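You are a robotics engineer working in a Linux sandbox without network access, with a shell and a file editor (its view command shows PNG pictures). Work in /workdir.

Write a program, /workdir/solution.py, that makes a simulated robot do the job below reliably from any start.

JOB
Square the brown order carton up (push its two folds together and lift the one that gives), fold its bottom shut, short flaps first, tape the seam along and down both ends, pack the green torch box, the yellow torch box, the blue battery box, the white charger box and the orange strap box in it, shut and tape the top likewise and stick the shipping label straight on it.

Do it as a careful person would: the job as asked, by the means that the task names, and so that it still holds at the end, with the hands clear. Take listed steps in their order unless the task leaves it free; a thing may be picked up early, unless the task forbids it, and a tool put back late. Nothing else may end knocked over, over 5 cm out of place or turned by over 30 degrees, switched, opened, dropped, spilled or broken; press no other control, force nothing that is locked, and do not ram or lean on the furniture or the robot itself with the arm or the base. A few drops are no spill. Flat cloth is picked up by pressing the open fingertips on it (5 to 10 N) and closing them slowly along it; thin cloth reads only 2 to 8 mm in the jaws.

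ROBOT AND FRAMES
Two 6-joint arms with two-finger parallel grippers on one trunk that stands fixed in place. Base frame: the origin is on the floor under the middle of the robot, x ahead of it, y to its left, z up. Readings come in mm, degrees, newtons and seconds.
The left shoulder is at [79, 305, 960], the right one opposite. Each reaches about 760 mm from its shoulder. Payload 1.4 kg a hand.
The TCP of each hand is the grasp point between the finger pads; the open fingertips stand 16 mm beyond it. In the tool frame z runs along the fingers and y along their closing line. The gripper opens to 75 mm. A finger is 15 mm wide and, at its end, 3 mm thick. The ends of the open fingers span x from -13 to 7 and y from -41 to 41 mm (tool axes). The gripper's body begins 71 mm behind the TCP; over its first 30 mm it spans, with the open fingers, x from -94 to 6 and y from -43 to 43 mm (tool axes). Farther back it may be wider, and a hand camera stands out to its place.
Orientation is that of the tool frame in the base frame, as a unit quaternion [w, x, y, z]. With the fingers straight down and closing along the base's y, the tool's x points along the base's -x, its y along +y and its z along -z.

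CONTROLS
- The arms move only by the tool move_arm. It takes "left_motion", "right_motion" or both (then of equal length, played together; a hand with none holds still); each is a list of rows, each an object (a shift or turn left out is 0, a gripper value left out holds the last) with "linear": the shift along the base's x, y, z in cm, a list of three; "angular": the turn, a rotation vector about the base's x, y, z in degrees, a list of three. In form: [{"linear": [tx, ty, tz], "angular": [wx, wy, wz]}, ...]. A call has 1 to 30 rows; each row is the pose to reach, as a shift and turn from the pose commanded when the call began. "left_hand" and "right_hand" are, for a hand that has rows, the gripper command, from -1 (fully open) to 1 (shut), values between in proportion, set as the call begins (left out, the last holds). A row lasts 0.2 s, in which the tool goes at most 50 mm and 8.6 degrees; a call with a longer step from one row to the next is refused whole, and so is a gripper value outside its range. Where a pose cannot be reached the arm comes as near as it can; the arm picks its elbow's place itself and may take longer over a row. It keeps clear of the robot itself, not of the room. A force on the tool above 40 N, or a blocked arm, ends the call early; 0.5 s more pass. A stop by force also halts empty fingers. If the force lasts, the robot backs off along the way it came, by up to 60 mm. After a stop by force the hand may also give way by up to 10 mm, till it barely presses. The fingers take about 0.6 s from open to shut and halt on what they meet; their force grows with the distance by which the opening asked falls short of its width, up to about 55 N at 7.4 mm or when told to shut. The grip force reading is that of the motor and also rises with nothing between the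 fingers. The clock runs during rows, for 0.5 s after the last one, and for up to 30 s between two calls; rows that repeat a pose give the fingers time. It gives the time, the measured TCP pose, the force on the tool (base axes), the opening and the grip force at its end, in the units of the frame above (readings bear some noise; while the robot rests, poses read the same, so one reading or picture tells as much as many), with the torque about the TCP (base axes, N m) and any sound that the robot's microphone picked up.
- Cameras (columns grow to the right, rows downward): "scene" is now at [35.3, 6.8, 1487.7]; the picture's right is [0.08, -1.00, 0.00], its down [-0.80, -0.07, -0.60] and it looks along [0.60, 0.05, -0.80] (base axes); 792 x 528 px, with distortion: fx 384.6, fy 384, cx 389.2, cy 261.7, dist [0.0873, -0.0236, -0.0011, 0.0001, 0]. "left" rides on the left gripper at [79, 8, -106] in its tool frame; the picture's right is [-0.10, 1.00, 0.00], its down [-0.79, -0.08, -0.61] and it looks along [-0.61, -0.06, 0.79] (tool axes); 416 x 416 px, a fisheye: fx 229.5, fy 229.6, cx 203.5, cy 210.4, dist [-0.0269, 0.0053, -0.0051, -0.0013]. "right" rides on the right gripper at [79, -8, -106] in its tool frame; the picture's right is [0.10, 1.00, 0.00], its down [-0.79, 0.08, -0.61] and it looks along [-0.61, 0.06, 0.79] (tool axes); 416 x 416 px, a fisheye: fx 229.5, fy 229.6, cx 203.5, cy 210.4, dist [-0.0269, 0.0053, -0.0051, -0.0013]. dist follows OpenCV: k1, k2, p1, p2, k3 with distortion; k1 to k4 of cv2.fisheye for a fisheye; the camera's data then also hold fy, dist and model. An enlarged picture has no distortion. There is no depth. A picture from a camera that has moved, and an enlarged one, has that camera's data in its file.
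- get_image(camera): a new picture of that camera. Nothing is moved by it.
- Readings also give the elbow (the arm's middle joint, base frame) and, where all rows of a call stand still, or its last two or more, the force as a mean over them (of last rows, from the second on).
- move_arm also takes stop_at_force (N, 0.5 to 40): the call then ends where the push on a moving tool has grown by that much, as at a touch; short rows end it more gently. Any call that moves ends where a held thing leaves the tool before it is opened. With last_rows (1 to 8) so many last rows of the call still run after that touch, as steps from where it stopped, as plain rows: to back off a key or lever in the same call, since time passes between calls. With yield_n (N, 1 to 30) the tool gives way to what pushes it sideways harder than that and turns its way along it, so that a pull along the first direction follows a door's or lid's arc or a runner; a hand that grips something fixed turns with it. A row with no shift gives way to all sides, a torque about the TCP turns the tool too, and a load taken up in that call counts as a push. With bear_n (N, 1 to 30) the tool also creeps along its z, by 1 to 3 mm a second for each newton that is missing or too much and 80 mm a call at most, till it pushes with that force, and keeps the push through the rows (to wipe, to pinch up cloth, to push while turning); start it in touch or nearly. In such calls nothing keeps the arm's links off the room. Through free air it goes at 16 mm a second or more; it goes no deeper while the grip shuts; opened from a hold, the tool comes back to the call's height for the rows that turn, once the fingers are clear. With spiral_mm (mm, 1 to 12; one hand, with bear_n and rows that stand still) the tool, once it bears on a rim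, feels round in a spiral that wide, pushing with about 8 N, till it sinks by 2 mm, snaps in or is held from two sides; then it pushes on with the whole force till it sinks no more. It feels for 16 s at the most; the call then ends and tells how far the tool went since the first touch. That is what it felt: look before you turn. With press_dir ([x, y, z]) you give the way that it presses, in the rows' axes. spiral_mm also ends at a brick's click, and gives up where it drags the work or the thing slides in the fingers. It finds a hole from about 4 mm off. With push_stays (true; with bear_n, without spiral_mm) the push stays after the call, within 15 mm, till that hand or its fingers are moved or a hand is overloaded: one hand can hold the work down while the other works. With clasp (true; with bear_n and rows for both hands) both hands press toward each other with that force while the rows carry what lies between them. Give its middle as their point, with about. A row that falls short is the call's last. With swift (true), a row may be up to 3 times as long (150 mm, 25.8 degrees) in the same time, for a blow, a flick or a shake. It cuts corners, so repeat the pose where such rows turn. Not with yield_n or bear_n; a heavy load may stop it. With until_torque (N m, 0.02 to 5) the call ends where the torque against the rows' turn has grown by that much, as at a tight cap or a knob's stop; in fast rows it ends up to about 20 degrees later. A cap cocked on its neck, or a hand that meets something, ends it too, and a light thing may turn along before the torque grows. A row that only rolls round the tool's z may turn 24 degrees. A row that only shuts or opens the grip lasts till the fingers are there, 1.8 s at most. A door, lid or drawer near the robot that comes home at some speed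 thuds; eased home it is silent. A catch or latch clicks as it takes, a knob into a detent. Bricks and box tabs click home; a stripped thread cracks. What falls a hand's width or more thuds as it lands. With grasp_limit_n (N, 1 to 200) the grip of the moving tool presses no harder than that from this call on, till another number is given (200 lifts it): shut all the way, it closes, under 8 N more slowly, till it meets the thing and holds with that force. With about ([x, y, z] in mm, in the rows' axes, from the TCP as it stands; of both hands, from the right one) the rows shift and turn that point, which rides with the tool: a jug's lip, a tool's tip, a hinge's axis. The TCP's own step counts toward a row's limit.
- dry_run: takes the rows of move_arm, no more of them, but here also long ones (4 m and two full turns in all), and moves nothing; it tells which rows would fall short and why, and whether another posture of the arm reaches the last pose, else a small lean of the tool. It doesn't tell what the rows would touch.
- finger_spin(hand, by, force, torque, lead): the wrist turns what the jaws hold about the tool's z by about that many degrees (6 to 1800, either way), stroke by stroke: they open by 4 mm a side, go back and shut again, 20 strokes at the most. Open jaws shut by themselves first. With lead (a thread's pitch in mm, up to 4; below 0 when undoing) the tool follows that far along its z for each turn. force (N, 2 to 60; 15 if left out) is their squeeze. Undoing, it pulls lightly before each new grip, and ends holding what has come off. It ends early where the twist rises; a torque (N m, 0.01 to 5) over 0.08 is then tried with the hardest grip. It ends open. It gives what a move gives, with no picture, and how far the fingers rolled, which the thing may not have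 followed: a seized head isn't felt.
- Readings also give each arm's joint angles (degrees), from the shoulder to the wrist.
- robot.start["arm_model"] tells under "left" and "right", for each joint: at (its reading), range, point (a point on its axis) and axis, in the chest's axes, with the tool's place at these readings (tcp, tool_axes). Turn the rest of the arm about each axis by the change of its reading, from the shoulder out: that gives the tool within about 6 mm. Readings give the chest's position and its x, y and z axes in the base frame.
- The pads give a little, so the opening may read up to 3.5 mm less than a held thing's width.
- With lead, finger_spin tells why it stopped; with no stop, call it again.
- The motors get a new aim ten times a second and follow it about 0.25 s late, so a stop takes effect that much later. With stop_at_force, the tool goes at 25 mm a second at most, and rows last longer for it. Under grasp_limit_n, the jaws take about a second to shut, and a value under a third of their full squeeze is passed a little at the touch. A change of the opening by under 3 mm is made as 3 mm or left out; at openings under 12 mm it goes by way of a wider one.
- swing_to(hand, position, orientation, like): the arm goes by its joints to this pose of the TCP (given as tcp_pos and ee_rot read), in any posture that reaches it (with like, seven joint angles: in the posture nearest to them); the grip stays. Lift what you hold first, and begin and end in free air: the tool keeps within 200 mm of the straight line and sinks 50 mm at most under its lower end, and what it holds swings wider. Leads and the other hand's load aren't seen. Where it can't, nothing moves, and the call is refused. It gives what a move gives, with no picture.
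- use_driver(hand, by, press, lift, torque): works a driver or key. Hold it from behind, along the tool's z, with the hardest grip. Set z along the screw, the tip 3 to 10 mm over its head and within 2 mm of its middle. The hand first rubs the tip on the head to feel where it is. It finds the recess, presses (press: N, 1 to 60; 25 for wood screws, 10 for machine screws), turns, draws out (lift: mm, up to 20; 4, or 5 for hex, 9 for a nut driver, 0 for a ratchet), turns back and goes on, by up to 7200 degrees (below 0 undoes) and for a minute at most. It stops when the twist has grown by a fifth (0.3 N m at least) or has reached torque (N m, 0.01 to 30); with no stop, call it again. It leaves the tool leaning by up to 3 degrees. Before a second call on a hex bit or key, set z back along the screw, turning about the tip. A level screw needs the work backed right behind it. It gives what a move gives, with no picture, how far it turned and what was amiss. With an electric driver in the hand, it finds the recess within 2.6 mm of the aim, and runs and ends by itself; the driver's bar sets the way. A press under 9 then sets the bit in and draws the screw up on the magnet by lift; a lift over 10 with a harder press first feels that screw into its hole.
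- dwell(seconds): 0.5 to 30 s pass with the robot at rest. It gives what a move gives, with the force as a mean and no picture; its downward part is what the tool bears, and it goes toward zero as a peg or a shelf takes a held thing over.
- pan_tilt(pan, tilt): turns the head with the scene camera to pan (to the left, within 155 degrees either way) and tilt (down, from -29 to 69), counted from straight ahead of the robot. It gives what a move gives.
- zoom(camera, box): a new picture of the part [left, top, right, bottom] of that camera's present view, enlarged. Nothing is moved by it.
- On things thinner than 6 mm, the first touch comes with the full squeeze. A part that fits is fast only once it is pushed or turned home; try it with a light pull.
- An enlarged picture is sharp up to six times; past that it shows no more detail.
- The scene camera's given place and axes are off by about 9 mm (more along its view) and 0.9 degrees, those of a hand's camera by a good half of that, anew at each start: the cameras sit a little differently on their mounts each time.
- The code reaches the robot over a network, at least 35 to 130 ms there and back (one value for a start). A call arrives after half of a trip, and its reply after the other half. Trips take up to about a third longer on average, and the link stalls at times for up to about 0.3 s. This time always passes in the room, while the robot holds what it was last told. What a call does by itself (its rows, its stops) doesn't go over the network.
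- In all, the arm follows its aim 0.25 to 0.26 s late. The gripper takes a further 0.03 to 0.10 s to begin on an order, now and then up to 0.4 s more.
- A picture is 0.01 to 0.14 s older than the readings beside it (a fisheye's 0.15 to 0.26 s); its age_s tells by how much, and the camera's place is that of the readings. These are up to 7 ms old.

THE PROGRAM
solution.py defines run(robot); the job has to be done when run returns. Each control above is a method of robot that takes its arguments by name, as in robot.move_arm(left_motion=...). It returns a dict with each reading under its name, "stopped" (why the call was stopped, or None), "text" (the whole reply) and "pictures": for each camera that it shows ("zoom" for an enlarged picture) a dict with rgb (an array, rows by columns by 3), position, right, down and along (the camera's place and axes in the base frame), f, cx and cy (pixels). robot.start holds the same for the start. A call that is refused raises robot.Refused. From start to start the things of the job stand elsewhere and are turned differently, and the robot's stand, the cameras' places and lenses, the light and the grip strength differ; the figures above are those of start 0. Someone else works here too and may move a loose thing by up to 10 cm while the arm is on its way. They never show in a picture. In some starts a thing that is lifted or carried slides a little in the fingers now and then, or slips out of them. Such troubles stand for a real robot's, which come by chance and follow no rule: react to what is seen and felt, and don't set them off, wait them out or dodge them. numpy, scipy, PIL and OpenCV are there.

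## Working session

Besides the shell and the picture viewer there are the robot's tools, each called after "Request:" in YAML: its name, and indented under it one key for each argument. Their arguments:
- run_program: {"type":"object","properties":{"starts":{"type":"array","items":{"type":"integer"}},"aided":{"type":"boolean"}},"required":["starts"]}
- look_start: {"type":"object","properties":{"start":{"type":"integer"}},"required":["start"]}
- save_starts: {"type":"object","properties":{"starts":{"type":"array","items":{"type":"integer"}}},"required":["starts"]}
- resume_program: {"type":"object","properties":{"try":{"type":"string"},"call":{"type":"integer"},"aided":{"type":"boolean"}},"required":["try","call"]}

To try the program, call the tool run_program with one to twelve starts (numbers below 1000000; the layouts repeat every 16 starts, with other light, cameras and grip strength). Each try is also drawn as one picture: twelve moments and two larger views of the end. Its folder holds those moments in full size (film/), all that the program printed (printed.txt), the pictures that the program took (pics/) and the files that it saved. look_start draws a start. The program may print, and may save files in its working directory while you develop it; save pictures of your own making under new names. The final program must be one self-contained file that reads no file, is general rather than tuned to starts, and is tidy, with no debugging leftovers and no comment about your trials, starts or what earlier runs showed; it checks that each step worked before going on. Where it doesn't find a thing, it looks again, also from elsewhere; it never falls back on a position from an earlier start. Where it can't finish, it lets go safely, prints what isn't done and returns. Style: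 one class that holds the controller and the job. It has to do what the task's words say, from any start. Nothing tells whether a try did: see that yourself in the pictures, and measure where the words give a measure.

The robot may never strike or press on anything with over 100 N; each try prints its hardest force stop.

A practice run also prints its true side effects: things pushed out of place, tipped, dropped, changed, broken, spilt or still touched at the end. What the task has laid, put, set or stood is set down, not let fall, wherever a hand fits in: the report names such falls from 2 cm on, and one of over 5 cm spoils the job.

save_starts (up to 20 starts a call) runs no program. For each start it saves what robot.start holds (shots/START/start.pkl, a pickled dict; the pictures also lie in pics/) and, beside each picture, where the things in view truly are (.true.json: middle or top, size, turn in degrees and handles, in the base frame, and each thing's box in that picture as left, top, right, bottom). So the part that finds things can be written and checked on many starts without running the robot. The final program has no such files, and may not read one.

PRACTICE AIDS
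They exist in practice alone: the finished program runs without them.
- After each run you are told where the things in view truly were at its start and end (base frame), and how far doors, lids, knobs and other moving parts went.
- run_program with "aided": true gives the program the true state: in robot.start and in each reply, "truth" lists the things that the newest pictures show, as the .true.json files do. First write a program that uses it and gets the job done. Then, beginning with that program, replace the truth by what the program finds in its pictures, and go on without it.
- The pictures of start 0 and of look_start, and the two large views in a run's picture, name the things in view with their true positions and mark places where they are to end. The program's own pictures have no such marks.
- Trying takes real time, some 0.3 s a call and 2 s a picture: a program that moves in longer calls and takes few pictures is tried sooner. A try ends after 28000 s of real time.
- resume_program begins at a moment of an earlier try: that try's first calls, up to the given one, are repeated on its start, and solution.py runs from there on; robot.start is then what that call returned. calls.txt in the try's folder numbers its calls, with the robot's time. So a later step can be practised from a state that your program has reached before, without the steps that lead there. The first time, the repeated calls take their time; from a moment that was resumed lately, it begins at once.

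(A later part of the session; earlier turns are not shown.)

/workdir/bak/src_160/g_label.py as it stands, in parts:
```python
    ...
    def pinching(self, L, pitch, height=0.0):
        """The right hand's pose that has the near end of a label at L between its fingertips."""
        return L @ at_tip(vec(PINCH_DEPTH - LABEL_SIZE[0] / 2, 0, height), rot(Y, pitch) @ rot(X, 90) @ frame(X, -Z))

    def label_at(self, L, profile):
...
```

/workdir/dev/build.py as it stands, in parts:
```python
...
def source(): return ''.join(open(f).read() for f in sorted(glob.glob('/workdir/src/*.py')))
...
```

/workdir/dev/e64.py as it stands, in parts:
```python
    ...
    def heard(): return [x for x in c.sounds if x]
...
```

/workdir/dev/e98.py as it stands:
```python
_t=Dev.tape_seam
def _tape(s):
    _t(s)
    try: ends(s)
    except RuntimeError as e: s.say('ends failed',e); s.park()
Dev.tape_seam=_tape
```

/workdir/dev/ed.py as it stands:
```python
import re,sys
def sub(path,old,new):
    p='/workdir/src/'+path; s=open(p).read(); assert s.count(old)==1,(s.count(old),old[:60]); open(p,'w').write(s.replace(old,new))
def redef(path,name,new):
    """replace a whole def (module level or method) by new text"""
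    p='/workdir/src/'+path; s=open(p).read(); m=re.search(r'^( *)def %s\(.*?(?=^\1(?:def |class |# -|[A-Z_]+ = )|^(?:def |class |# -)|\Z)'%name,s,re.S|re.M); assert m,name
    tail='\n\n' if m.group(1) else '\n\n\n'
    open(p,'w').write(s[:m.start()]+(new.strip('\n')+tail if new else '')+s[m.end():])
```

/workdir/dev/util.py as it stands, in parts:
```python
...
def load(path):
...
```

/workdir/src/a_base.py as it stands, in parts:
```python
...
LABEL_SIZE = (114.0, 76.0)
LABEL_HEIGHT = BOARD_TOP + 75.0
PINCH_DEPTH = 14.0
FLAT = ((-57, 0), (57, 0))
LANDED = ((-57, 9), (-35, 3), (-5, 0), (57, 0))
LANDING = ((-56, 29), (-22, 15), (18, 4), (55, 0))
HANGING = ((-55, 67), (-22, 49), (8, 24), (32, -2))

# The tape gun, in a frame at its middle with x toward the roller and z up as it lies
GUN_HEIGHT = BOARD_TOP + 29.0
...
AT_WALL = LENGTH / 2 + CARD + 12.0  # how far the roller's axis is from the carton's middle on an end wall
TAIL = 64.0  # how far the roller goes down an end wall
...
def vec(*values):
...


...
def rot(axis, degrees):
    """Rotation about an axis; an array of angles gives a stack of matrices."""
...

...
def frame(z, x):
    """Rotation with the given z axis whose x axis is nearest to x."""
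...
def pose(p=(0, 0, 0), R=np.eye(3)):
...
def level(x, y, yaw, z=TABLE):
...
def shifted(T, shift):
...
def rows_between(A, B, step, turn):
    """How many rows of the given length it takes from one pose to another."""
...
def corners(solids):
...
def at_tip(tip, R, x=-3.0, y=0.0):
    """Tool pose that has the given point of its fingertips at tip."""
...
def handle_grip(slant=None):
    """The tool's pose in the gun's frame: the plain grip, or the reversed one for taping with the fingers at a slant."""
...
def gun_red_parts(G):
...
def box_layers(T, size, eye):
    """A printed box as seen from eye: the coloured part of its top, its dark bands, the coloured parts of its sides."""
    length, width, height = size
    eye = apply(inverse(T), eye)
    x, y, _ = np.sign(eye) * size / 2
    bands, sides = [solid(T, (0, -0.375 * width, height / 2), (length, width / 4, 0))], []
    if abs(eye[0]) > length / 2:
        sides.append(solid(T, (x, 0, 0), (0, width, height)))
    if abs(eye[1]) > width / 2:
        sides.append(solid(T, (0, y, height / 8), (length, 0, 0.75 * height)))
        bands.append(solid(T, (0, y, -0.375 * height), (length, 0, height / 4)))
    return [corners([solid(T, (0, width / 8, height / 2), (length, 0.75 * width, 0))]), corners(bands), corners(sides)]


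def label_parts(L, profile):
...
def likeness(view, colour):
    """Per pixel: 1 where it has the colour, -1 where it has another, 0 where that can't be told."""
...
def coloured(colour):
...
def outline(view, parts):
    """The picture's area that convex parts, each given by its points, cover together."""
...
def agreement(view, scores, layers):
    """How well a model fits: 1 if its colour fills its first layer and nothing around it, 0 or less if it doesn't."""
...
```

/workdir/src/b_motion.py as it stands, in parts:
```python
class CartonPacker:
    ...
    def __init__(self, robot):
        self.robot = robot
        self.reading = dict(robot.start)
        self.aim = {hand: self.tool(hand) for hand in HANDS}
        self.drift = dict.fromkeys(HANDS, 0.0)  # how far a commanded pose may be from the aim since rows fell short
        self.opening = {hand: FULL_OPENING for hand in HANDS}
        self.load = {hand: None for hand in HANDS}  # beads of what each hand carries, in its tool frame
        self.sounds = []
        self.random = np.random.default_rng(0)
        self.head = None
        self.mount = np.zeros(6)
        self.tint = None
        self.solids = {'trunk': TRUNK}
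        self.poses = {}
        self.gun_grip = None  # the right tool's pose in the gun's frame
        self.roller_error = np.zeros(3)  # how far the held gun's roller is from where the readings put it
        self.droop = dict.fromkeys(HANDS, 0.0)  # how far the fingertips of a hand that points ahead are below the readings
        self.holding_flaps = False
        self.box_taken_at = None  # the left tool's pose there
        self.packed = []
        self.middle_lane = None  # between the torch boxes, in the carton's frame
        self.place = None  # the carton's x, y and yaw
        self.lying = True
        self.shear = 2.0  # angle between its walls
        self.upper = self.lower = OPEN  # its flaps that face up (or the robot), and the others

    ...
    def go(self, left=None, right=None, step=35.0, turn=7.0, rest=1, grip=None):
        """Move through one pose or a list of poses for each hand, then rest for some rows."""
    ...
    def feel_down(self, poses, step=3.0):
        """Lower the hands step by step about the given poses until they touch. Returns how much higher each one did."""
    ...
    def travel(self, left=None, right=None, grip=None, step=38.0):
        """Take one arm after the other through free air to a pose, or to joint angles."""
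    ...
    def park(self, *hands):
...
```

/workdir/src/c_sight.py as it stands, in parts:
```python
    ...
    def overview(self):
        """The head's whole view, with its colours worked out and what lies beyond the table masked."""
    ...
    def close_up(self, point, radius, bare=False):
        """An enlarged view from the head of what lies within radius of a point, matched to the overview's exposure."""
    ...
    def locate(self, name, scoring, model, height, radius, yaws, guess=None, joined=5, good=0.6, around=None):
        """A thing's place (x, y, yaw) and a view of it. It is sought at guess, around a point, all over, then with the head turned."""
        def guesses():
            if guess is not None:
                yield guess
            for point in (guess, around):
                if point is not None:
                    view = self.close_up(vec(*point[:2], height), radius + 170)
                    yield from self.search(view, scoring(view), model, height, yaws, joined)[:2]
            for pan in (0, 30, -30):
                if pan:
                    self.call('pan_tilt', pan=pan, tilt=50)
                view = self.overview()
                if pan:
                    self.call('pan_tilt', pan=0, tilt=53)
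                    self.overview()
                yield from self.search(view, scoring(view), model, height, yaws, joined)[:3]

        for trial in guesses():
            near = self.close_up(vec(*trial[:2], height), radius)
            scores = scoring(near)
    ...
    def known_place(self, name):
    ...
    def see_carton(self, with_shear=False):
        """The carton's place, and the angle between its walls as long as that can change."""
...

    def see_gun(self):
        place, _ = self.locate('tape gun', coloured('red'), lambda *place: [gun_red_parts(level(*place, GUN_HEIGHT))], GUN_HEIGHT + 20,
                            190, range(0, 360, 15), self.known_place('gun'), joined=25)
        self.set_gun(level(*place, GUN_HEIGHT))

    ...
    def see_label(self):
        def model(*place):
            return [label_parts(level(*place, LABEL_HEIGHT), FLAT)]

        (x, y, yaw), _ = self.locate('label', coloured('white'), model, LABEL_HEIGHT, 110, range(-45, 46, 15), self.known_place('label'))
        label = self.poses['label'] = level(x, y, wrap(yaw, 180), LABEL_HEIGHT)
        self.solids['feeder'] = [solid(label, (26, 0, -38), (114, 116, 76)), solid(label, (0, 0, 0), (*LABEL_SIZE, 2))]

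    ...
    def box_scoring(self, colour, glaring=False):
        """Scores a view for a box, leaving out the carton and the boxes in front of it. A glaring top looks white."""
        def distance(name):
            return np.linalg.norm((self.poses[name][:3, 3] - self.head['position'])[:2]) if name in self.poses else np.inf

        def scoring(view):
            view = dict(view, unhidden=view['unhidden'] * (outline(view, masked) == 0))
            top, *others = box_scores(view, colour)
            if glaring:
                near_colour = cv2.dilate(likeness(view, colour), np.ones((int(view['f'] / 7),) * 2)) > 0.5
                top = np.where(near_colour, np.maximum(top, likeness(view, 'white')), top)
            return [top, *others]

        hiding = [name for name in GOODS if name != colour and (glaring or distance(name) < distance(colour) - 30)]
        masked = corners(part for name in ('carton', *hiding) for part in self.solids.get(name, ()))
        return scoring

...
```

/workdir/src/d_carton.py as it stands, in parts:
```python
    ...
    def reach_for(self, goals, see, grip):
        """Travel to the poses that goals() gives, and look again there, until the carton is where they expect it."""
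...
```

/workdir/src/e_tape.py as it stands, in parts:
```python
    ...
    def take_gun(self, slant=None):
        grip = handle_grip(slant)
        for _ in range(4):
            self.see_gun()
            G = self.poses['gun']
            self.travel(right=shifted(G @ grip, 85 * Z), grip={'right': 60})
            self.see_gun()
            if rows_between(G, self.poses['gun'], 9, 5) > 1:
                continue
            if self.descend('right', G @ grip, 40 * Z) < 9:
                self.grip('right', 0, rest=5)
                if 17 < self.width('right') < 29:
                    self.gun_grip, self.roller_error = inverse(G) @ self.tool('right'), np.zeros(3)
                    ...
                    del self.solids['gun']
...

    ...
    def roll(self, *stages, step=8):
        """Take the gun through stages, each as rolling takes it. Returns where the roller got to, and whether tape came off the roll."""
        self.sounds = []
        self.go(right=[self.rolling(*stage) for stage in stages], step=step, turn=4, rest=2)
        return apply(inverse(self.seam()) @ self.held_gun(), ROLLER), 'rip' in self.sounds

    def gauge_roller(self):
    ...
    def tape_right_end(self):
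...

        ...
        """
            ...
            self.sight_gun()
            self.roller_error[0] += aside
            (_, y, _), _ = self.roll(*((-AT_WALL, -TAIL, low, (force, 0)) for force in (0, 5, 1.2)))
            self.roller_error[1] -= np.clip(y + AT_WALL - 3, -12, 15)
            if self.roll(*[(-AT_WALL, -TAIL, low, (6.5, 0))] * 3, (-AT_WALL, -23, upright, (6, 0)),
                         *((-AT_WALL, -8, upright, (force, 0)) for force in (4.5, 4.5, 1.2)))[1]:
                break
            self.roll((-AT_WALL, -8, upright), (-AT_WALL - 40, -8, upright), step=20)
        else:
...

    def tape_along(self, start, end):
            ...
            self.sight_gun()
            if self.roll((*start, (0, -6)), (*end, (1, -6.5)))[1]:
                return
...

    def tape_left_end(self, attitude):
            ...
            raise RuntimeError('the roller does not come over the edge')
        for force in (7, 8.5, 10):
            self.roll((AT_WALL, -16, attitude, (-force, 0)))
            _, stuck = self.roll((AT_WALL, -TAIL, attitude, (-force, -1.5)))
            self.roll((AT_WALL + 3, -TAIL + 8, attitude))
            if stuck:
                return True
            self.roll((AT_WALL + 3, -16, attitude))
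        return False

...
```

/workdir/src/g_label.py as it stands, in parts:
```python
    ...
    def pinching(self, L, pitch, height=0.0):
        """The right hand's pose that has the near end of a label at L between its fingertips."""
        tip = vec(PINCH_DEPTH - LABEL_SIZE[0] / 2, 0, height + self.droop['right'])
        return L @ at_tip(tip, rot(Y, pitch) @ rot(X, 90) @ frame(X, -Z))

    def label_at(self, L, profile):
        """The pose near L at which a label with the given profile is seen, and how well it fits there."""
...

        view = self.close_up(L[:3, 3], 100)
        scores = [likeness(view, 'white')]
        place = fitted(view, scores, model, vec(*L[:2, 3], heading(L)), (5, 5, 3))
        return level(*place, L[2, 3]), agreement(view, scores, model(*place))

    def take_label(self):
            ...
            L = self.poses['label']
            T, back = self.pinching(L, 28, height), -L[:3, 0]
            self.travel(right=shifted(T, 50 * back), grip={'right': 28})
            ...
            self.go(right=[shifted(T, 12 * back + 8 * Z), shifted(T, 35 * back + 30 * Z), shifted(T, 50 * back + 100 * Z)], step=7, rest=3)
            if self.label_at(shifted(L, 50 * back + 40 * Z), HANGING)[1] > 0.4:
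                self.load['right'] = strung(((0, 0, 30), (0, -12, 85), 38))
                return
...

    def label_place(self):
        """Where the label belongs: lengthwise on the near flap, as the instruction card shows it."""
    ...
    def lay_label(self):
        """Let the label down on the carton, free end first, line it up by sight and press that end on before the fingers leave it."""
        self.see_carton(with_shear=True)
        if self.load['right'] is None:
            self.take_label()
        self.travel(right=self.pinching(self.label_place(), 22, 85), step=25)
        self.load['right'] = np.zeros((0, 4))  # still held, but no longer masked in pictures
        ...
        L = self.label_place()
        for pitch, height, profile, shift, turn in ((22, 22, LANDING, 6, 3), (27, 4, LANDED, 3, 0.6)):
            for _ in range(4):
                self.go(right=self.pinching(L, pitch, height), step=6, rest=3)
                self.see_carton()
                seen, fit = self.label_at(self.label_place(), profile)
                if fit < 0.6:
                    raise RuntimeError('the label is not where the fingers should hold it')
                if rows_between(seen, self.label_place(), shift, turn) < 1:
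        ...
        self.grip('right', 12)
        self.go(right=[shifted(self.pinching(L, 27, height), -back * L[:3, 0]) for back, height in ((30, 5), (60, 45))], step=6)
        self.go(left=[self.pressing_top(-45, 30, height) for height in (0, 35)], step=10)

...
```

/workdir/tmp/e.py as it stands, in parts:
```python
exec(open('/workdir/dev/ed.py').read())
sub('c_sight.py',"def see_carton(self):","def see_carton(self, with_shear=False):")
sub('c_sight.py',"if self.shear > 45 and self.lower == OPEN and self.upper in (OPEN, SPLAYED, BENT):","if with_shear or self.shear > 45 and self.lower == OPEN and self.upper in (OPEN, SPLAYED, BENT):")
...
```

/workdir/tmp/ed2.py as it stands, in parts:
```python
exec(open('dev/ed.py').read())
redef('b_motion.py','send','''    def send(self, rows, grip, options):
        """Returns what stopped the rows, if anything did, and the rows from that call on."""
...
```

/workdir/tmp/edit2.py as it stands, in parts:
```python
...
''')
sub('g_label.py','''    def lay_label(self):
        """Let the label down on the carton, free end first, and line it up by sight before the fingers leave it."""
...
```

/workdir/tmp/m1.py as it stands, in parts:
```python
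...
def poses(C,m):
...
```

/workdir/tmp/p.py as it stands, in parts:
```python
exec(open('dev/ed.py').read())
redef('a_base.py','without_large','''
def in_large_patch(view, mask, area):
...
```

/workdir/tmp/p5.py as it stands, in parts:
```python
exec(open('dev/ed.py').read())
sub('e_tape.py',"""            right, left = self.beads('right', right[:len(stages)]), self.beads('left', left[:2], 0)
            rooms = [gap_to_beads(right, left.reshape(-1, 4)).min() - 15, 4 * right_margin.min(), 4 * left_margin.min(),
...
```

```bash
cd /workdir && cat > tmp/e3.py <<'EOF'
exec(open('dev/ed.py').read())
sub('e_tape.py',"""        grip = handle_grip(slant)
        for _ in range(4):
            self.see_gun()
            G = self.poses['gun']
            self.travel(right=shifted(G @ grip, 85 * Z), grip={'right': 60})
            self.see_gun()
            if rows_between(G, self.poses['gun'], 9, 5) > 1:
                continue
""","""        grip, aimed_at = handle_grip(slant), pose()
        for _ in range(5):
            self.see_gun()
            G = self.poses['gun']
            self.travel(right=shifted(G @ grip, 85 * Z), grip={'right': 60})
            seen_there_again, aimed_at = rows_between(aimed_at, G, 4, 3) < 1, G
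            if not seen_there_again:
                self.see_gun()
                if rows_between(G, self.poses['gun'], 9, 5) > 1:
                    self.park('right')
                    continue
""")
sub('e_tape.py','''Returns where the roller got to, and whether tape came off the roll."""''','''Returns where the roller got to, and the sounds heard.

        Tape rips as it comes off the roll, and snaps as it is cut.
        """''')
sub('e_tape.py',"""ROLLER), 'rip' in self.sounds
""","""ROLLER), [sound for sound in self.sounds if sound in ('rip', 'snap')]
""")
sub('e_tape.py',"""            if self.roll(*[(-AT_WALL, -TAIL, low, (6.5, 0))] * 3, (-AT_WALL, -23, upright, (6, 0)),
                         *((-AT_WALL, -8, upright, (force, 0)) for force in (4.5, 4.5, 1.2)))[1]:
                break
""","""            _, sounds = self.roll(*[(-AT_WALL, -TAIL, low, (6.5, 0))] * 3, (-AT_WALL, -23, upright, (6, 0)),
                                  *((-AT_WALL, -8, upright, (force, 0)) for force in (4.5, 4.5, 1.2)))
            if 'rip' in sounds:
                break
""")
sub('e_tape.py',"""            if self.roll((*start, (0, -6)), (*end, (1, -6.5)))[1]:""","""            if 'rip' in self.roll((*start, (0, -6)), (*end, (1, -6.5)))[1]:""")
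sub('e_tape.py',"""        for force in (7, 8.5, 10):
            self.roll((AT_WALL, -16, attitude, (-force, 0)))
            _, stuck = self.roll((AT_WALL, -TAIL, attitude, (-force, -1.5)))
            self.roll((AT_WALL + 3, -TAIL + 8, attitude))
            if stuck:
                return True
            self.roll((AT_WALL + 3, -16, attitude))
""","""        for force, aside in ((7, 0), (8.5, -8), (8.5, 16)):
            self.roller_error[0] += aside
            self.roll((AT_WALL + 3, -10, attitude), step=14) if aside else None
            self.roll((AT_WALL, -16, attitude, (-force, 0)))
            _, sounds = self.roll((AT_WALL, -TAIL, attitude, (-force, -1.5)))
            self.roll((AT_WALL + 3, -TAIL + 8, attitude))
            if sounds[:1] == ['rip']:
                return True
""")
sub('e_tape.py',"""            self.roller_error[0] += aside
            self.roll((AT_WALL + 3, -10, attitude), step=14) if aside else None
""","""            if aside:
                self.roller_error[0] += aside
                self.roll((AT_WALL + 3, -12, attitude))
""")
sub('c_sight.py',"""    def see_gun(self):
        place, _ = self.locate('tape gun', coloured('red'), lambda *place: [gun_red_parts(level(*place, GUN_HEIGHT))], GUN_HEIGHT + 20,
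                            190, range(0, 360, 15), self.known_place('gun'), joined=25)
""","""    def without(self, view, *names):
        \"\"\"The view with the named things masked.\"\"\"
        parts = corners(part for name in names for part in self.solids.get(name, ()))
        return dict(view, unhidden=view['unhidden'] * (outline(view, parts) == 0))

    def see_gun(self):
        def scoring(view):
            return [likeness(self.without(view, 'carton'), 'red')]

        place, _ = self.locate('tape gun', scoring, lambda *place: [gun_red_parts(level(*place, GUN_HEIGHT))], GUN_HEIGHT + 20,
                               190, range(0, 360, 15), self.known_place('gun'), joined=25)
""")
sub('c_sight.py',"""            view = dict(view, unhidden=view['unhidden'] * (outline(view, masked) == 0))
""","""            view = self.without(view, 'carton', *hiding)
""")
sub('c_sight.py',"""        masked = corners(part for name in ('carton', *hiding) for part in self.solids.get(name, ()))
""","")
sub('c_sight.py',"self.locate('label', coloured('white'), model, LABEL_HEIGHT, 110, range(-45, 46, 15), self.known_place('label'))",
 """self.locate('label', lambda view: [likeness(view, 'white')], model, LABEL_HEIGHT, 110, range(-45, 46, 15),
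                                     self.known_place('label'))""")
redef('a_base.py','coloured','')
sub('a_base.py',"HANGING = ((-55, 67), (-22, 49), (8, 24), (32, -2))\n","")
sub('g_label.py',"""        tip = vec(PINCH_DEPTH - LABEL_SIZE[0] / 2, 0, height + self.droop['right'])
        return L @ at_tip(tip, rot(Y, pitch) @ rot(X, 90) @ frame(X, -Z))
""","""        return L @ at_tip(vec(PINCH_DEPTH - LABEL_SIZE[0] / 2, 0, height), rot(Y, pitch) @ rot(X, 90) @ frame(X, -Z))
""")
sub('g_label.py',"self.pinching(L, 28, height), -L","self.pinching(L, 28, height + self.droop['right']), -L")
sub('g_label.py',"""            if self.label_at(shifted(L, 50 * back + 40 * Z), HANGING)[1] > 0.4:
""","""            view = self.close_up(L[:3, 3], 100)
            if agreement(view, [likeness(view, 'white')], [label_parts(L, FLAT)]) < 0.5:
""")
sub('g_label.py',"""        self.see_carton(with_shear=True)
        if self.load['right'] is None:
            self.take_label()
""","""        self.overview()
        self.see_carton(with_shear=True)
        if self.load['right'] is None:
            self.travel(right=self.pinching(self.label_place(), 27, 70), grip={'right': 0})
            self.touch_height = 16 + self.feel_down({'right': self.pinching(self.label_place(), 27, 16)}, step=6)['right'][2]
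            self.go(right=self.pinching(self.label_place(), 27, 70), step=15, rest=0)
            self.take_label()
""")
sub('g_label.py',"self.travel(right=self.pinching(self.label_place(), 22, 85), step=25)","self.travel(right=self.pinching(self.label_place(), 22, self.touch_height + 75), step=25)")
sub('g_label.py',"((22, 22, LANDING, 6, 3), (27, 4, LANDED, 3, 0.6))","((22, 12, LANDING, 6, 3), (27, 1, LANDED, 4, 1))")
sub('g_label.py',"self.go(right=self.pinching(L, pitch, height), step=6, rest=3)","self.go(right=self.pinching(L, pitch, self.touch_height + height), step=6, rest=3)")
sub('g_label.py',"""                if fit < 0.6:
                    raise RuntimeError('the label is not where""","""                if fit < 0.4:
                    raise RuntimeError('the label is not where""")
sub('g_label.py',"""        self.go(right=[shifted(self.pinching(L, 27, height), -back * L[:3, 0]) for back, height in ((30, 5), (60, 45))], step=6)
""","""        self.go(right=[shifted(self.aim['right'], height * Z - back * L[:3, 0]) for back, height in ((30, 0), (60, 40))], step=6)
""")
sub('b_motion.py',"""        self.place = None  # the""","""        self.touch_height = 0.0  # where the fingers that bring the label meet the carton's top, by the readings
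        self.place = None  # the""")
EOF
python3 tmp/e3.py; sed -n '/def lay_label/,/def rub_label/p' src/g_label.py; grep -n "coloured" src/*.py; cat dev/e99.py
```

```text
    def lay_label(self):
        """Let the label down on the carton, free end first, line it up by sight and press that end on before the fingers leave it."""
        self.overview()
        self.see_carton(with_shear=True)
        if self.load['right'] is None:
            self.travel(right=self.pinching(self.label_place(), 27, 70), grip={'right': 0})
            self.touch_height = 16 + self.feel_down({'right': self.pinching(self.label_place(), 27, 16)}, step=6)['right'][2]
            self.go(right=self.pinching(self.label_place(), 27, 70), step=15, rest=0)
            self.take_label()
        self.travel(right=self.pinching(self.label_place(), 22, self.touch_height + 75), step=25)
        self.load['right'] = np.zeros((0, 4))  # still held, but no longer masked in pictures
        self.see_carton()
        L = self.label_place()
        for pitch, height, profile, shift, turn in ((22, 12, LANDING, 6, 3), (27, 1, LANDED, 4, 1)):
            for _ in range(4):
                self.go(right=self.pinching(L, pitch, self.touch_height + height), step=6, rest=3)
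                self.see_carton()
                seen, fit = self.label_at(self.label_place(), profile)
                if fit < 0.4:
                    raise RuntimeError('the label is not where the fingers should hold it')
                if rows_between(seen, self.label_place(), shift, turn) < 1:
                    break
                L = self.label_place() @ inverse(seen) @ L
        self.travel(left=self.pressing_top(-45, 30, 35), grip={'left': 0})
        self.go(left=[self.pressing_top(-45, 30, 0, force) for force in (0, 9)], step=7, rest=3)
        self.load['right'] = None
        self.grip('right', 12)
        self.go(right=[shifted(self.aim['right'], height * Z - back * L[:3, 0]) for back, height in ((30, 0), (60, 40))], step=6)
        self.go(left=[self.pressing_top(-45, 30, height) for height in (0, 35)], step=10)

    def rub_label(self):
src/a_base.py:387:    """A printed box as seen from eye: the coloured part of its top, its dark bands, the coloured parts of its sides."""
def main(c):
    c.work(); c.say('DROOP',{h:round(float(v),1) for h,v in c.droop.items()},c.place,c.shear,loud=True)
    c.succeeds('slide',lambda:c.slide_carton(c.work_place())); c.say('SLID',c.place,c.shear,loud=True)
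    for k in GOODS:
        def one():
            c.park(); c.say('TAKE',k); c.take_box(k,0 if k in TORCHES else 18*(1 if k=='white' else -1))
            T=within_reach('left',pose((c.place[0],c.place[1]+20,1110),rot(Z,90)@frame(-Z,X)),-Y); c.travel(left=T,step=30); c.load['left']=None; c.grip('left',75); c.packed0=1
            c.park('left'); c.grip('left',40,rest=1,grasp_limit_n=200)
        if not c.succeeds('take '+k,one): break
```

```bash
cd /workdir && cat > tmp/e4.py <<'EOF'
exec(open('dev/ed.py').read())
sub('g_label.py',"""            self.travel(right=self.pinching(self.label_place(), 27, 70), grip={'right': 0})
            self.touch_height = 16 + self.feel_down({'right': self.pinching(self.label_place(), 27, 16)}, step=6)['right'][2]
            self.go(right=self.pinching(self.label_place(), 27, 70), step=15, rest=0)
            self.take_label()
""","""            self.gauge_top()
            self.take_label()
""")
sub('g_label.py',"""    def lay_label(self):
""",'''    def gauge_top(self):
        """Feel the carton's top with the empty fingers, held as they will bring the label."""
        def above(height):
            return {'right': self.pinching(self.label_place(), 27, height)}

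        self.reach_for(lambda: above(70), self.see_carton, grip={'right': 0})
        self.touch_height = 16 + self.feel_down(above(16), step=6)['right'][2]
        self.go(**above(70), step=15, rest=0)

    def lay_label(self):
''')
# keep few state files: only at step starts and troubles would lose detail, so keep all but small
EOF
python3 tmp/e4.py; python3 -m pyflakes <(python3 -c "
import sys; sys.path.insert(0,'dev'); from build import source; print(source())") 2>&1 | head; python3 dev/build.py exp=dev/e98.py; rm -rf runs/0* runs/1[0-5]* 2>/dev/null; ls runs | wc -l; du -sh runs
```

```text
python3.13: No module named pyflakes
24
1.6G	runs
Traceback (most recent call last):
  File "<string>", line 2, in <module>
    import sys; sys.path.insert(0,'dev'); from build import source; print(source())
                                                                    ~~~~~^^^^^^^^^^
BrokenPipeError: [Errno 32] Broken pipe
```

Request:
run_program:
  starts: [176,179,180,182,184,185,187,188,189,190,191,178]
  aided: true

```text
start 176: the program ran to its end; ended at 1392 s after 661 calls; force stops 0; side effects: none; picture: runs/162_start176/film.png
truly, at the start (base frame, mm): green torch box middle [663.0, 458.0, 776.0], turned -79.0 degrees; brown order carton inside top [474.0, 136.0, 833.0], turned -100.0 degrees; yellow torch box middle [574.0, 441.0, 776.0], turned -79.0 degrees; blue battery box middle [486.0, 476.0, 759.0], turned -79.0 degrees; white charger box middle [506.0, 374.0, 765.0], turned -79.0 degrees; orange strap box middle [427.0, 412.0, 760.0], turned -79.0 degrees; shipping label middle [631.0, -421.0, 823.0], turned -92.0 degrees; brown order carton back bottom flap middle [393.0, -33.0, 752.0], turned to 0.0 degrees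 (shut 90.0, open 0.0); brown order carton right bottom flap middle [391.0, -68.0, 745.0], turned to -0.0 degrees (shut 90.0, open 0.0); brown order carton back wall middle [485.0, -49.0, 752.0], turned to 178.0 degrees (shut 90.0, open 0.0); brown order carton front bottom flap middle [423.0, 144.0, 742.0], turned to 0.0 degrees (shut 90.0, open 0.0); brown order carton left bottom flap middle [433.0, 178.0, 749.0], turned to 0.0 degrees (shut 90.0, open 0.0); brown order carton back top flap middle [578.0, -65.0, 752.0], turned to 0.0 degrees (shut 90.0, open 0.0); brown order carton left wall middle [522.0, 163.0, 749.0], turned to 2.0 degrees (shut 90.0, open 0.0); brown order carton front top flap middle [608.0, 113.0, 742.0], turned to 0.0 degrees (shut 90.0, open 0.0); brown order carton left top flap middle [610.0, 148.0, 749.0], turned to 0.0 degrees (shut 90.0, open 0.0)
truly, at the end (base frame, mm): brown order carton middle [542.0, 3.0, 790.0], turned -89.0 degrees; shipping label middle [409.0, 2.0, 840.0], turned 1.0 degrees
truly, parts that move: brown order carton back bottom flap turns from 90 (shut) to 0 (open) degrees: 0 at the start, -14.8 to 90.3 on the way, 90 at the end; brown order carton right bottom flap turns from 90 (shut) to 0 (open) degrees: -0 at the start, -0 to 105.6 on the way, 89.7 at the end; brown order carton back wall turns from 90 (shut) to 0 (open) degrees: 178 at the start, 45 to 178 on the way, 89 at the end; brown order carton front bottom flap turns from 90 (shut) to 0 (open) degrees: 0 at the start, -12.1 to 90.3 on the way, 90 at the end; brown order carton left bottom flap turns from 90 (shut) to 0 (open) degrees: 0 at the start, 0 to 102.2 on the way, 89.7 at the end; brown order carton back top flap turns from 90 (shut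) to 0 (open) degrees: 0 at the start, -12.2 to 90.3 on the way, 90.3 at the end; brown order carton left wall turns from 90 (shut) to 0 (open) degrees: 2 at the start, 2 to 135 on the way, 91 at the end; brown order carton front top flap turns from 90 (shut) to 0 (open) degrees: 0 at the start, -13.8 to 90.3 on the way, 89.8 at the end
#278 ! travel:839<set_in:1968 ['stopped in row 5 (left hand): the held thing left the tool; the commanded pose is now the measured one']
#281 Trouble ('stopped in row 5 (left hand): the held thing left the tool; the commanded pose is now the measured one') travel:839<set_in:1968<pack_box:2013
Trouble in trying to pack the green box: stopped in row 5 (left hand): the held thing left the tool; the commanded pose is now the measured one
#289 moved? green True
#343 ! take_box:1933<pack_box:2009 ['stopped in row 5 (left hand): the held thing left the tool; the commanded pose is now the measured one']
#346 Trouble ('stopped in row 5 (left hand): the held thing left the tool; the commanded pose is now the measured one') take_box:1933<pack_box:2009
Trouble in trying to pack the yellow box: stopped in row 5 (left hand): the held thing left the tool; the commanded pose is now the measured one
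The carton is packed, taped and labelled.
#659 END step 18 t=1388 cpu=81

start 179: the program ran to its end; ended at 1205 s after 583 calls; force stops 0; side effects: none; picture: runs/162_start179/film.png
truly, at the start (base frame, mm): green torch box middle [641.0, 411.0, 776.0], turned -104.0 degrees; brown order carton inside top [487.0, 130.0, 833.0], turned -90.0 degrees; yellow torch box middle [554.0, 433.0, 776.0], turned -104.0 degrees; blue battery box middle [489.0, 503.0, 759.0], turned -104.0 degrees; white charger box middle [464.0, 402.0, 765.0], turned -104.0 degrees; orange strap box middle [409.0, 469.0, 760.0], turned -104.0 degrees; shipping label middle [625.0, -410.0, 823.0], turned -90.0 degrees; brown order carton back bottom flap middle [436.0, -50.0, 752.0], turned to 0.0 degrees (shut 90.0, open 0.0); brown order carton right bottom flap middle [440.0, -85.0, 745.0], turned to -0.0 degrees (shut 90.0, open 0.0); brown order carton front bottom flap middle [436.0, 130.0, 742.0], turned to 0.0 degrees (shut 90.0, open 0.0); brown order carton left bottom flap middle [440.0, 165.0, 749.0], turned to 0.0 degrees (shut 90.0, open 0.0); brown order carton back wall middle [529.0, -50.0, 752.0], turned to 178.0 degrees (shut 90.0, open 0.0); brown order carton left wall middle [529.0, 165.0, 749.0], turned to 2.0 degrees (shut 90.0, open 0.0); brown order carton back top flap middle [623.0, -50.0, 752.0], turned to 0.0 degrees (shut 90.0, open 0.0); order board middle [525.0, 440.0, 744.0], turned -104.0 degrees; red tape gun middle [559.0, -255.0, 777.0], turned 0.0 degrees
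truly, at the end (base frame, mm): brown order carton middle [520.0, 25.0, 790.0], turned -81.0 degrees; shipping label middle [389.0, 1.0, 840.0], turned 8.0 degrees
truly, parts that move: brown order carton back bottom flap turns from 90 (shut) to 0 (open) degrees: 0 at the start, -16.5 to 90.3 on the way, 90 at the end; brown order carton right bottom flap turns from 90 (shut) to 0 (open) degrees: -0 at the start, -0 to 113.5 on the way, 89.7 at the end; brown order carton front bottom flap turns from 90 (shut) to 0 (open) degrees: 0 at the start, -12.7 to 90.3 on the way, 90 at the end; brown order carton left bottom flap turns from 90 (shut) to 0 (open) degrees: 0 at the start, 0 to 100.9 on the way, 89.7 at the end; brown order carton back wall turns from 90 (shut) to 0 (open) degrees: 178 at the start, 45 to 178 on the way, 91.4 at the end; brown order carton left wall turns from 90 (shut) to 0 (open) degrees: 2 at the start, 2 to 135 on the way, 88.6 at the end; brown order carton back top flap turns from 90 (shut) to 0 (open) degrees: 0 at the start, -7.9 to 90.3 on the way, 90.2 at the end; brown order carton left top flap turns from 90 (shut) to 0 (open) degrees: 0 at the start, 0 to 100.8 on the way, 90 at the end
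The carton is packed, taped and labelled.
#581 END step 18 t=1202 cpu=72

start 180: the program ran to its end; ended at 789 s after 380 calls; force stops 4, the hardest at 46 N; side effects: none; picture: runs/162_start180/film.png
truly, at the start (base frame, mm): green torch box middle [758.0, 443.0, 776.0], turned -66.0 degrees; brown order carton inside top [467.0, 76.0, 833.0], turned -86.0 degrees; yellow torch box middle [676.0, 406.0, 776.0], turned -66.0 degrees; blue battery box middle [582.0, 420.0, 759.0], turned -66.0 degrees; white charger box middle [625.0, 325.0, 765.0], turned -66.0 degrees; orange strap box middle [539.0, 344.0, 760.0], turned -66.0 degrees; shipping label middle [552.0, -481.0, 823.0], turned -97.0 degrees; brown order carton back bottom flap middle [430.0, -108.0, 752.0], turned to 0.0 degrees (shut 90.0, open 0.0); brown order carton front bottom flap middle [416.0, 71.0, 742.0], turned to 0.0 degrees (shut 90.0, open 0.0); brown order carton left bottom flap middle [417.0, 107.0, 749.0], turned to 0.0 degrees (shut 90.0, open 0.0); brown order carton back wall middle [523.0, -101.0, 752.0], turned to 178.0 degrees (shut 90.0, open 0.0); brown order carton left wall middle [507.0, 114.0, 749.0], turned to 2.0 degrees (shut 90.0, open 0.0); brown order carton back top flap middle [617.0, -93.0, 752.0], turned to 0.0 degrees (shut 90.0, open 0.0); brown order carton front top flap middle [603.0, 86.0, 742.0], turned to 0.0 degrees (shut 90.0, open 0.0); brown order carton left top flap middle [596.0, 121.0, 749.0], turned to 0.0 degrees (shut 90.0, open 0.0)
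truly, at the end (base frame, mm): brown order carton middle [268.0, 72.0, 875.0], turned -87.0 degrees; green torch box middle [604.0, 416.0, 776.0], turned -74.0 degrees; brown order carton inside top [358.0, 76.0, 919.0], turned -87.0 degrees; yellow torch box middle [528.0, 377.0, 776.0], turned -66.0 degrees; blue battery box middle [457.0, 404.0, 756.0], turned -69.0 degrees; white charger box middle [503.0, 305.0, 763.0], turned -66.0 degrees; orange strap box middle [432.0, 332.0, 752.0], turned -84.0 degrees; shipping label middle [552.0, -481.0, 823.0], turned -97.0 degrees; red tape gun middle [400.0, -450.0, 777.0], turned -114.0 degrees
truly, parts that move: brown order carton back bottom flap turns from 90 (shut) to 0 (open) degrees: 0 at the start, -15.9 to 90.3 on the way, 89.9 at the end; brown order carton front bottom flap turns from 90 (shut) to 0 (open) degrees: 0 at the start, -14.2 to 90.3 on the way, 90.3 at the end; brown order carton left bottom flap turns from 90 (shut) to 0 (open) degrees: 0 at the start, 0 to 107.4 on the way, 90 at the end; brown order carton back wall turns from 90 (shut) to 0 (open) degrees: 178 at the start, 45 to 178 on the way, 89.9 at the end; brown order carton left wall turns from 90 (shut) to 0 (open) degrees: 2 at the start, 2 to 135 on the way, 90.1 at the end; brown order carton back top flap turns from 90 (shut) to 0 (open) degrees: 0 at the start, 0 to 16.3 on the way, 5.1 at the end; brown order carton front top flap turns from 90 (shut) to 0 (open) degrees: 0 at the start, -5.9 to 2.5 on the way, -1.1 at the end; brown order carton left top flap turns from 90 (shut) to 0 (open) degrees: 0 at the start, 0 to 2 on the way, 1.3 at the end
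 one']
#291 Trouble ('stopped in row 4 (left hand): the force on the tool passed its limit at 43 N (the readings are from after the stop); the commanded pose is now the measured one') descend:753<set_in:1971<pack_box:2013
Trouble in trying to pack the green box: stopped in row 4 (left hand): the force on the tool passed its limit at 43 N (the readings are from after the stop); the commanded pose is now the measured one
#315 ! descend:753<set_in:1971 ['stopped in row 3 (left hand): the force on the tool passed its limit at 44 N (the readings are from after the stop); the commanded pose is now the measured one']
#317 Trouble ('stopped in row 3 (left hand): the force on the tool passed its limit at 44 N (the readings are from after the stop); the commanded pose is now the measured one') descend:753<set_in:1971<pack_box:2013
Trouble in trying to pack the green box: stopped in row 3 (left hand): the force on the tool passed its limit at 44 N (the readings are from after the stop); the commanded pose is now the measured one
#342 ! descend:753<set_in:1971 ['stopped in row 3 (left hand): the force on the tool passed its limit at 46 N (the readings are from after the stop); the commanded pose is now the measured one']
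#344 Trouble ('stopped in row 3 (left hand): the force on the tool passed its limit at 46 N (the readings are from after the stop); the commanded pose is now the measured one') descend:753<set_in:1971<pack_box:2013
Trouble in trying to pack the green box: stopped in row 3 (left hand): the force on the tool passed its limit at 46 N (the readings are from after the stop); the commanded pose is now the measured one
#368 ! descend:753<set_in:1971 ['stopped in row 3 (left hand): the force on the tool passed its limit at 44 N (the readings are from after the stop); the commanded pose is now the measured one']
#370 Trouble ('stopped in row 3 (left hand): the force on the tool passed its limit at 44 N (the readings are from after the stop); the commanded pose is now the measured one') descend:753<set_in:1971<pack_box:2013
Trouble in trying to pack the green box: stopped in row 3 (left hand): the force on the tool passed its limit at 44 N (the readings are from after the stop); the commanded pose is now the measured one
Not done: pack the green box; pack the yellow box; pack the blue box; pack the white box; pack the orange box; fold the top shut; tape the top; put the tape gun back; lay the label on the carton; rub the label down
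#378 END step 8 t=786 cpu=61

start 182: the program ran to its end; ended at 1342 s after 650 calls; force stops 1, the hardest at 40 N; side effects: none; picture: runs/162_start182/film.png
truly, at the start (base frame, mm): brown order carton middle [403.0, 85.0, 742.0], turned -77.0 degrees; green torch box middle [328.0, 423.0, 776.0], turned 72.0 degrees; brown order carton inside top [362.0, 75.0, 833.0], turned -77.0 degrees; yellow torch box middle [413.0, 395.0, 776.0], turned 72.0 degrees; blue battery box middle [474.0, 321.0, 759.0], turned 72.0 degrees; white charger box middle [506.0, 420.0, 765.0], turned 72.0 degrees; orange strap box middle [556.0, 349.0, 760.0], turned 72.0 degrees; shipping label middle [517.0, -468.0, 823.0], turned -93.0 degrees; brown order carton front bottom flap middle [312.0, 63.0, 742.0], turned to 0.0 degrees (shut 90.0, open 0.0); brown order carton back bottom flap middle [352.0, -112.0, 752.0], turned to 0.0 degrees (shut 90.0, open 0.0); brown order carton left bottom flap middle [307.0, 99.0, 749.0], turned to 0.0 degrees (shut 90.0, open 0.0); brown order carton back wall middle [444.0, -90.0, 752.0], turned to 178.0 degrees (shut 90.0, open 0.0); brown order carton left wall middle [395.0, 119.0, 749.0], turned to 2.0 degrees (shut 90.0, open 0.0); brown order carton front top flap middle [494.0, 106.0, 742.0], turned to 0.0 degrees (shut 90.0, open 0.0); brown order carton back top flap middle [535.0, -69.0, 752.0], turned to 0.0 degrees (shut 90.0, open 0.0); brown order carton left top flap middle [483.0, 139.0, 749.0], turned to 0.0 degrees (shut 90.0, open 0.0)
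truly, at the end (base frame, mm): brown order carton middle [524.0, -4.0, 790.0], turned -93.0 degrees; shipping label middle [390.0, 2.0, 840.0], turned -2.0 degrees
truly, parts that move: brown order carton front bottom flap turns from 90 (shut) to 0 (open) degrees: 0 at the start, -11.9 to 90.3 on the way, 90 at the end; brown order carton back bottom flap turns from 90 (shut) to 0 (open) degrees: 0 at the start, -14.4 to 90.3 on the way, 90 at the end; brown order carton left bottom flap turns from 90 (shut) to 0 (open) degrees: 0 at the start, 0 to 107 on the way, 89.7 at the end; brown order carton back wall turns from 90 (shut) to 0 (open) degrees: 178 at the start, 45.2 to 178 on the way, 90.1 at the end; brown order carton left wall turns from 90 (shut) to 0 (open) degrees: 2 at the start, 2 to 134.8 on the way, 89.9 at the end; brown order carton front top flap turns from 90 (shut) to 0 (open) degrees: 0 at the start, -15.4 to 90.3 on the way, 90.3 at the end; brown order carton back top flap turns from 90 (shut) to 0 (open) degrees: 0 at the start, -11.5 to 90.3 on the way, 90.1 at the end; brown order carton left top flap turns from 90 (shut) to 0 (open) degrees: 0 at the start, 0 to 105.3 on the way, 90 at the end
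#72 ! square_up:1215<succeeds:2179 ['stopped in row 30 (left hand): the force on the tool passed its limit at 40 N (the readings are from after the stop); the commanded pose is now the measured one']
#74 Trouble ('stopped in row 30 (left hand): the force on the tool passed its limit at 40 N (the readings are from after the stop); the commanded pose is now the measured one') square_up:1215
Trouble in trying to square the carton up: stopped in row 30 (left hand): the force on the tool passed its limit at 40 N (the readings are from after the stop); the commanded pose is now the measured one
#88 Trouble ('the carton is not square') square_up:1222
Trouble in trying to square the carton up: the carton is not square
#129 Trouble ('the carton is not to be seen') locate:946<see_carton:982<reach_for:1152<carry_carton:1282<turn_carton:1316
Trouble in trying to stand it bottom up: the carton is not to be seen
The carton is packed, taped and labelled.
#648 END step 18 t=1338 cpu=85

start 184: the program ran to its end; ended at 1379 s after 663 calls; force stops 0; side effects: none; picture: runs/162_start184/film.png
truly, at the start (base frame, mm): green torch box middle [645.0, 503.0, 776.0], turned -95.0 degrees; brown order carton inside top [377.0, 236.0, 833.0], turned -95.0 degrees; yellow torch box middle [555.0, 511.0, 776.0], turned -95.0 degrees; blue battery box middle [480.0, 570.0, 759.0], turned -95.0 degrees; white charger box middle [471.0, 467.0, 765.0], turned -95.0 degrees; orange strap box middle [405.0, 525.0, 760.0], turned -95.0 degrees; shipping label middle [470.0, -363.0, 823.0], turned -90.0 degrees; brown order carton back bottom flap middle [310.0, 61.0, 752.0], turned to 0.0 degrees (shut 90.0, open 0.0); brown order carton right bottom flap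 middle [311.0, 26.0, 745.0], turned to -0.0 degrees (shut 90.0, open 0.0); brown order carton back wall middle [404.0, 53.0, 752.0], turned to 178.0 degrees (shut 90.0, open 0.0); brown order carton back top flap middle [497.0, 45.0, 752.0], turned to 0.0 degrees (shut 90.0, open 0.0); brown order carton front bottom flap middle [326.0, 240.0, 742.0], turned to 0.0 degrees (shut 90.0, open 0.0); red tape gun middle [403.0, -208.0, 777.0], turned 0.0 degrees; brown order carton left bottom flap middle [333.0, 275.0, 749.0], turned to 0.0 degrees (shut 90.0, open 0.0); brown order carton left wall middle [422.0, 267.0, 749.0], turned to 2.0 degrees (shut 90.0, open 0.0); brown order carton front top flap middle [513.0, 224.0, 742.0], turned to 0.0 degrees (shut 90.0, open 0.0)
truly, at the end (base frame, mm): brown order carton middle [538.0, 10.0, 790.0], turned -89.0 degrees; shipping label middle [403.0, 6.0, 840.0], turned 0.0 degrees
truly, parts that move: brown order carton back bottom flap turns from 90 (shut) to 0 (open) degrees: 0 at the start, -16.3 to 90.3 on the way, 90 at the end; brown order carton right bottom flap turns from 90 (shut) to 0 (open) degrees: -0 at the start, -0.1 to 111.2 on the way, 89.7 at the end; brown order carton back wall turns from 90 (shut) to 0 (open) degrees: 178 at the start, 45 to 178 on the way, 91.8 at the end; brown order carton back top flap turns from 90 (shut) to 0 (open) degrees: 0 at the start, -13.7 to 90.3 on the way, 90.3 at the end; brown order carton front bottom flap turns from 90 (shut) to 0 (open) degrees: 0 at the start, -13.2 to 90.3 on the way, 90 at the end; brown order carton left bottom flap turns from 90 (shut) to 0 (open) degrees: 0 at the start, 0 to 101.8 on the way, 89.7 at the end; brown order carton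 left wall turns from 90 (shut) to 0 (open) degrees: 2 at the start, 2 to 135 on the way, 88.2 at the end; brown order carton front top flap turns from 90 (shut) to 0 (open) degrees: 0 at the start, -14.8 to 90.3 on the way, 89.9 at the end
#337 ! grip:746<set_in:1974 ['the left forearm leant on something, up to 4 N']
The carton is packed, taped and labelled.
#661 END step 18 t=1376 cpu=76

start 185: the program ran to its end; ended at 1190 s after 604 calls; force stops 0; side effects: none; picture: runs/162_start185/film.png
truly, at the start (base frame, mm): brown order carton middle [399.0, 126.0, 742.0], turned -87.0 degrees; green torch box middle [551.0, 374.0, 776.0], turned -129.0 degrees; brown order carton inside top [357.0, 124.0, 833.0], turned -87.0 degrees; yellow torch box middle [480.0, 430.0, 776.0], turned -129.0 degrees; blue battery box middle [450.0, 521.0, 759.0], turned -129.0 degrees; white charger box middle [385.0, 439.0, 765.0], turned -129.0 degrees; orange strap box middle [363.0, 524.0, 760.0], turned -129.0 degrees; shipping label middle [488.0, -412.0, 823.0], turned -83.0 degrees; brown order carton back bottom flap middle [314.0, -58.0, 752.0], turned to 0.0 degrees (shut 90.0, open 0.0); brown order carton front bottom flap middle [305.0, 122.0, 742.0], turned to 0.0 degrees (shut 90.0, open 0.0); brown order carton back wall middle [407.0, -54.0, 752.0], turned to 178.0 degrees (shut 90.0, open 0.0); brown order carton left bottom flap middle [308.0, 157.0, 749.0], turned to 0.0 degrees (shut 90.0, open 0.0); brown order carton left wall middle [397.0, 161.0, 749.0], turned to 2.0 degrees (shut 90.0, open 0.0); brown order carton back top flap middle [501.0, -49.0, 752.0], turned to 0.0 degrees (shut 90.0, open 0.0); brown order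 carton front top flap middle [493.0, 130.0, 742.0], turned to 0.0 degrees (shut 90.0, open 0.0); brown order carton left top flap middle [487.0, 165.0, 749.0], turned to 0.0 degrees (shut 90.0, open 0.0)
truly, at the end (base frame, mm): brown order carton middle [550.0, 36.0, 790.0], turned -74.0 degrees; shipping label middle [419.0, -2.0, 840.0], turned 17.0 degrees
truly, parts that move: brown order carton back bottom flap turns from 90 (shut) to 0 (open) degrees: 0 at the start, -16.1 to 90.3 on the way, 90 at the end; brown order carton front bottom flap turns from 90 (shut) to 0 (open) degrees: 0 at the start, -12.5 to 90.3 on the way, 90 at the end; brown order carton back wall turns from 90 (shut) to 0 (open) degrees: 178 at the start, 45 to 178 on the way, 91.1 at the end; brown order carton left bottom flap turns from 90 (shut) to 0 (open) degrees: 0 at the start, 0 to 102.8 on the way, 89.7 at the end; brown order carton left wall turns from 90 (shut) to 0 (open) degrees: 2 at the start, 2 to 135 on the way, 88.9 at the end; brown order carton back top flap turns from 90 (shut) to 0 (open) degrees: 0 at the start, -13.5 to 90.3 on the way, 90.3 at the end; brown order carton front top flap turns from 90 (shut) to 0 (open) degrees: 0 at the start, -13.5 to 90.3 on the way, 89.8 at the end; brown order carton left top flap turns from 90 (shut) to 0 (open) degrees: 0 at the start, 0 to 99.2 on the way, 90 at the end
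The carton is packed, taped and labelled.
#602 END step 18 t=1187 cpu=73

start 187: the program ran to its end; ended at 1243 s after 613 calls; force stops 0; side effects: none; picture: runs/162_start187/film.png
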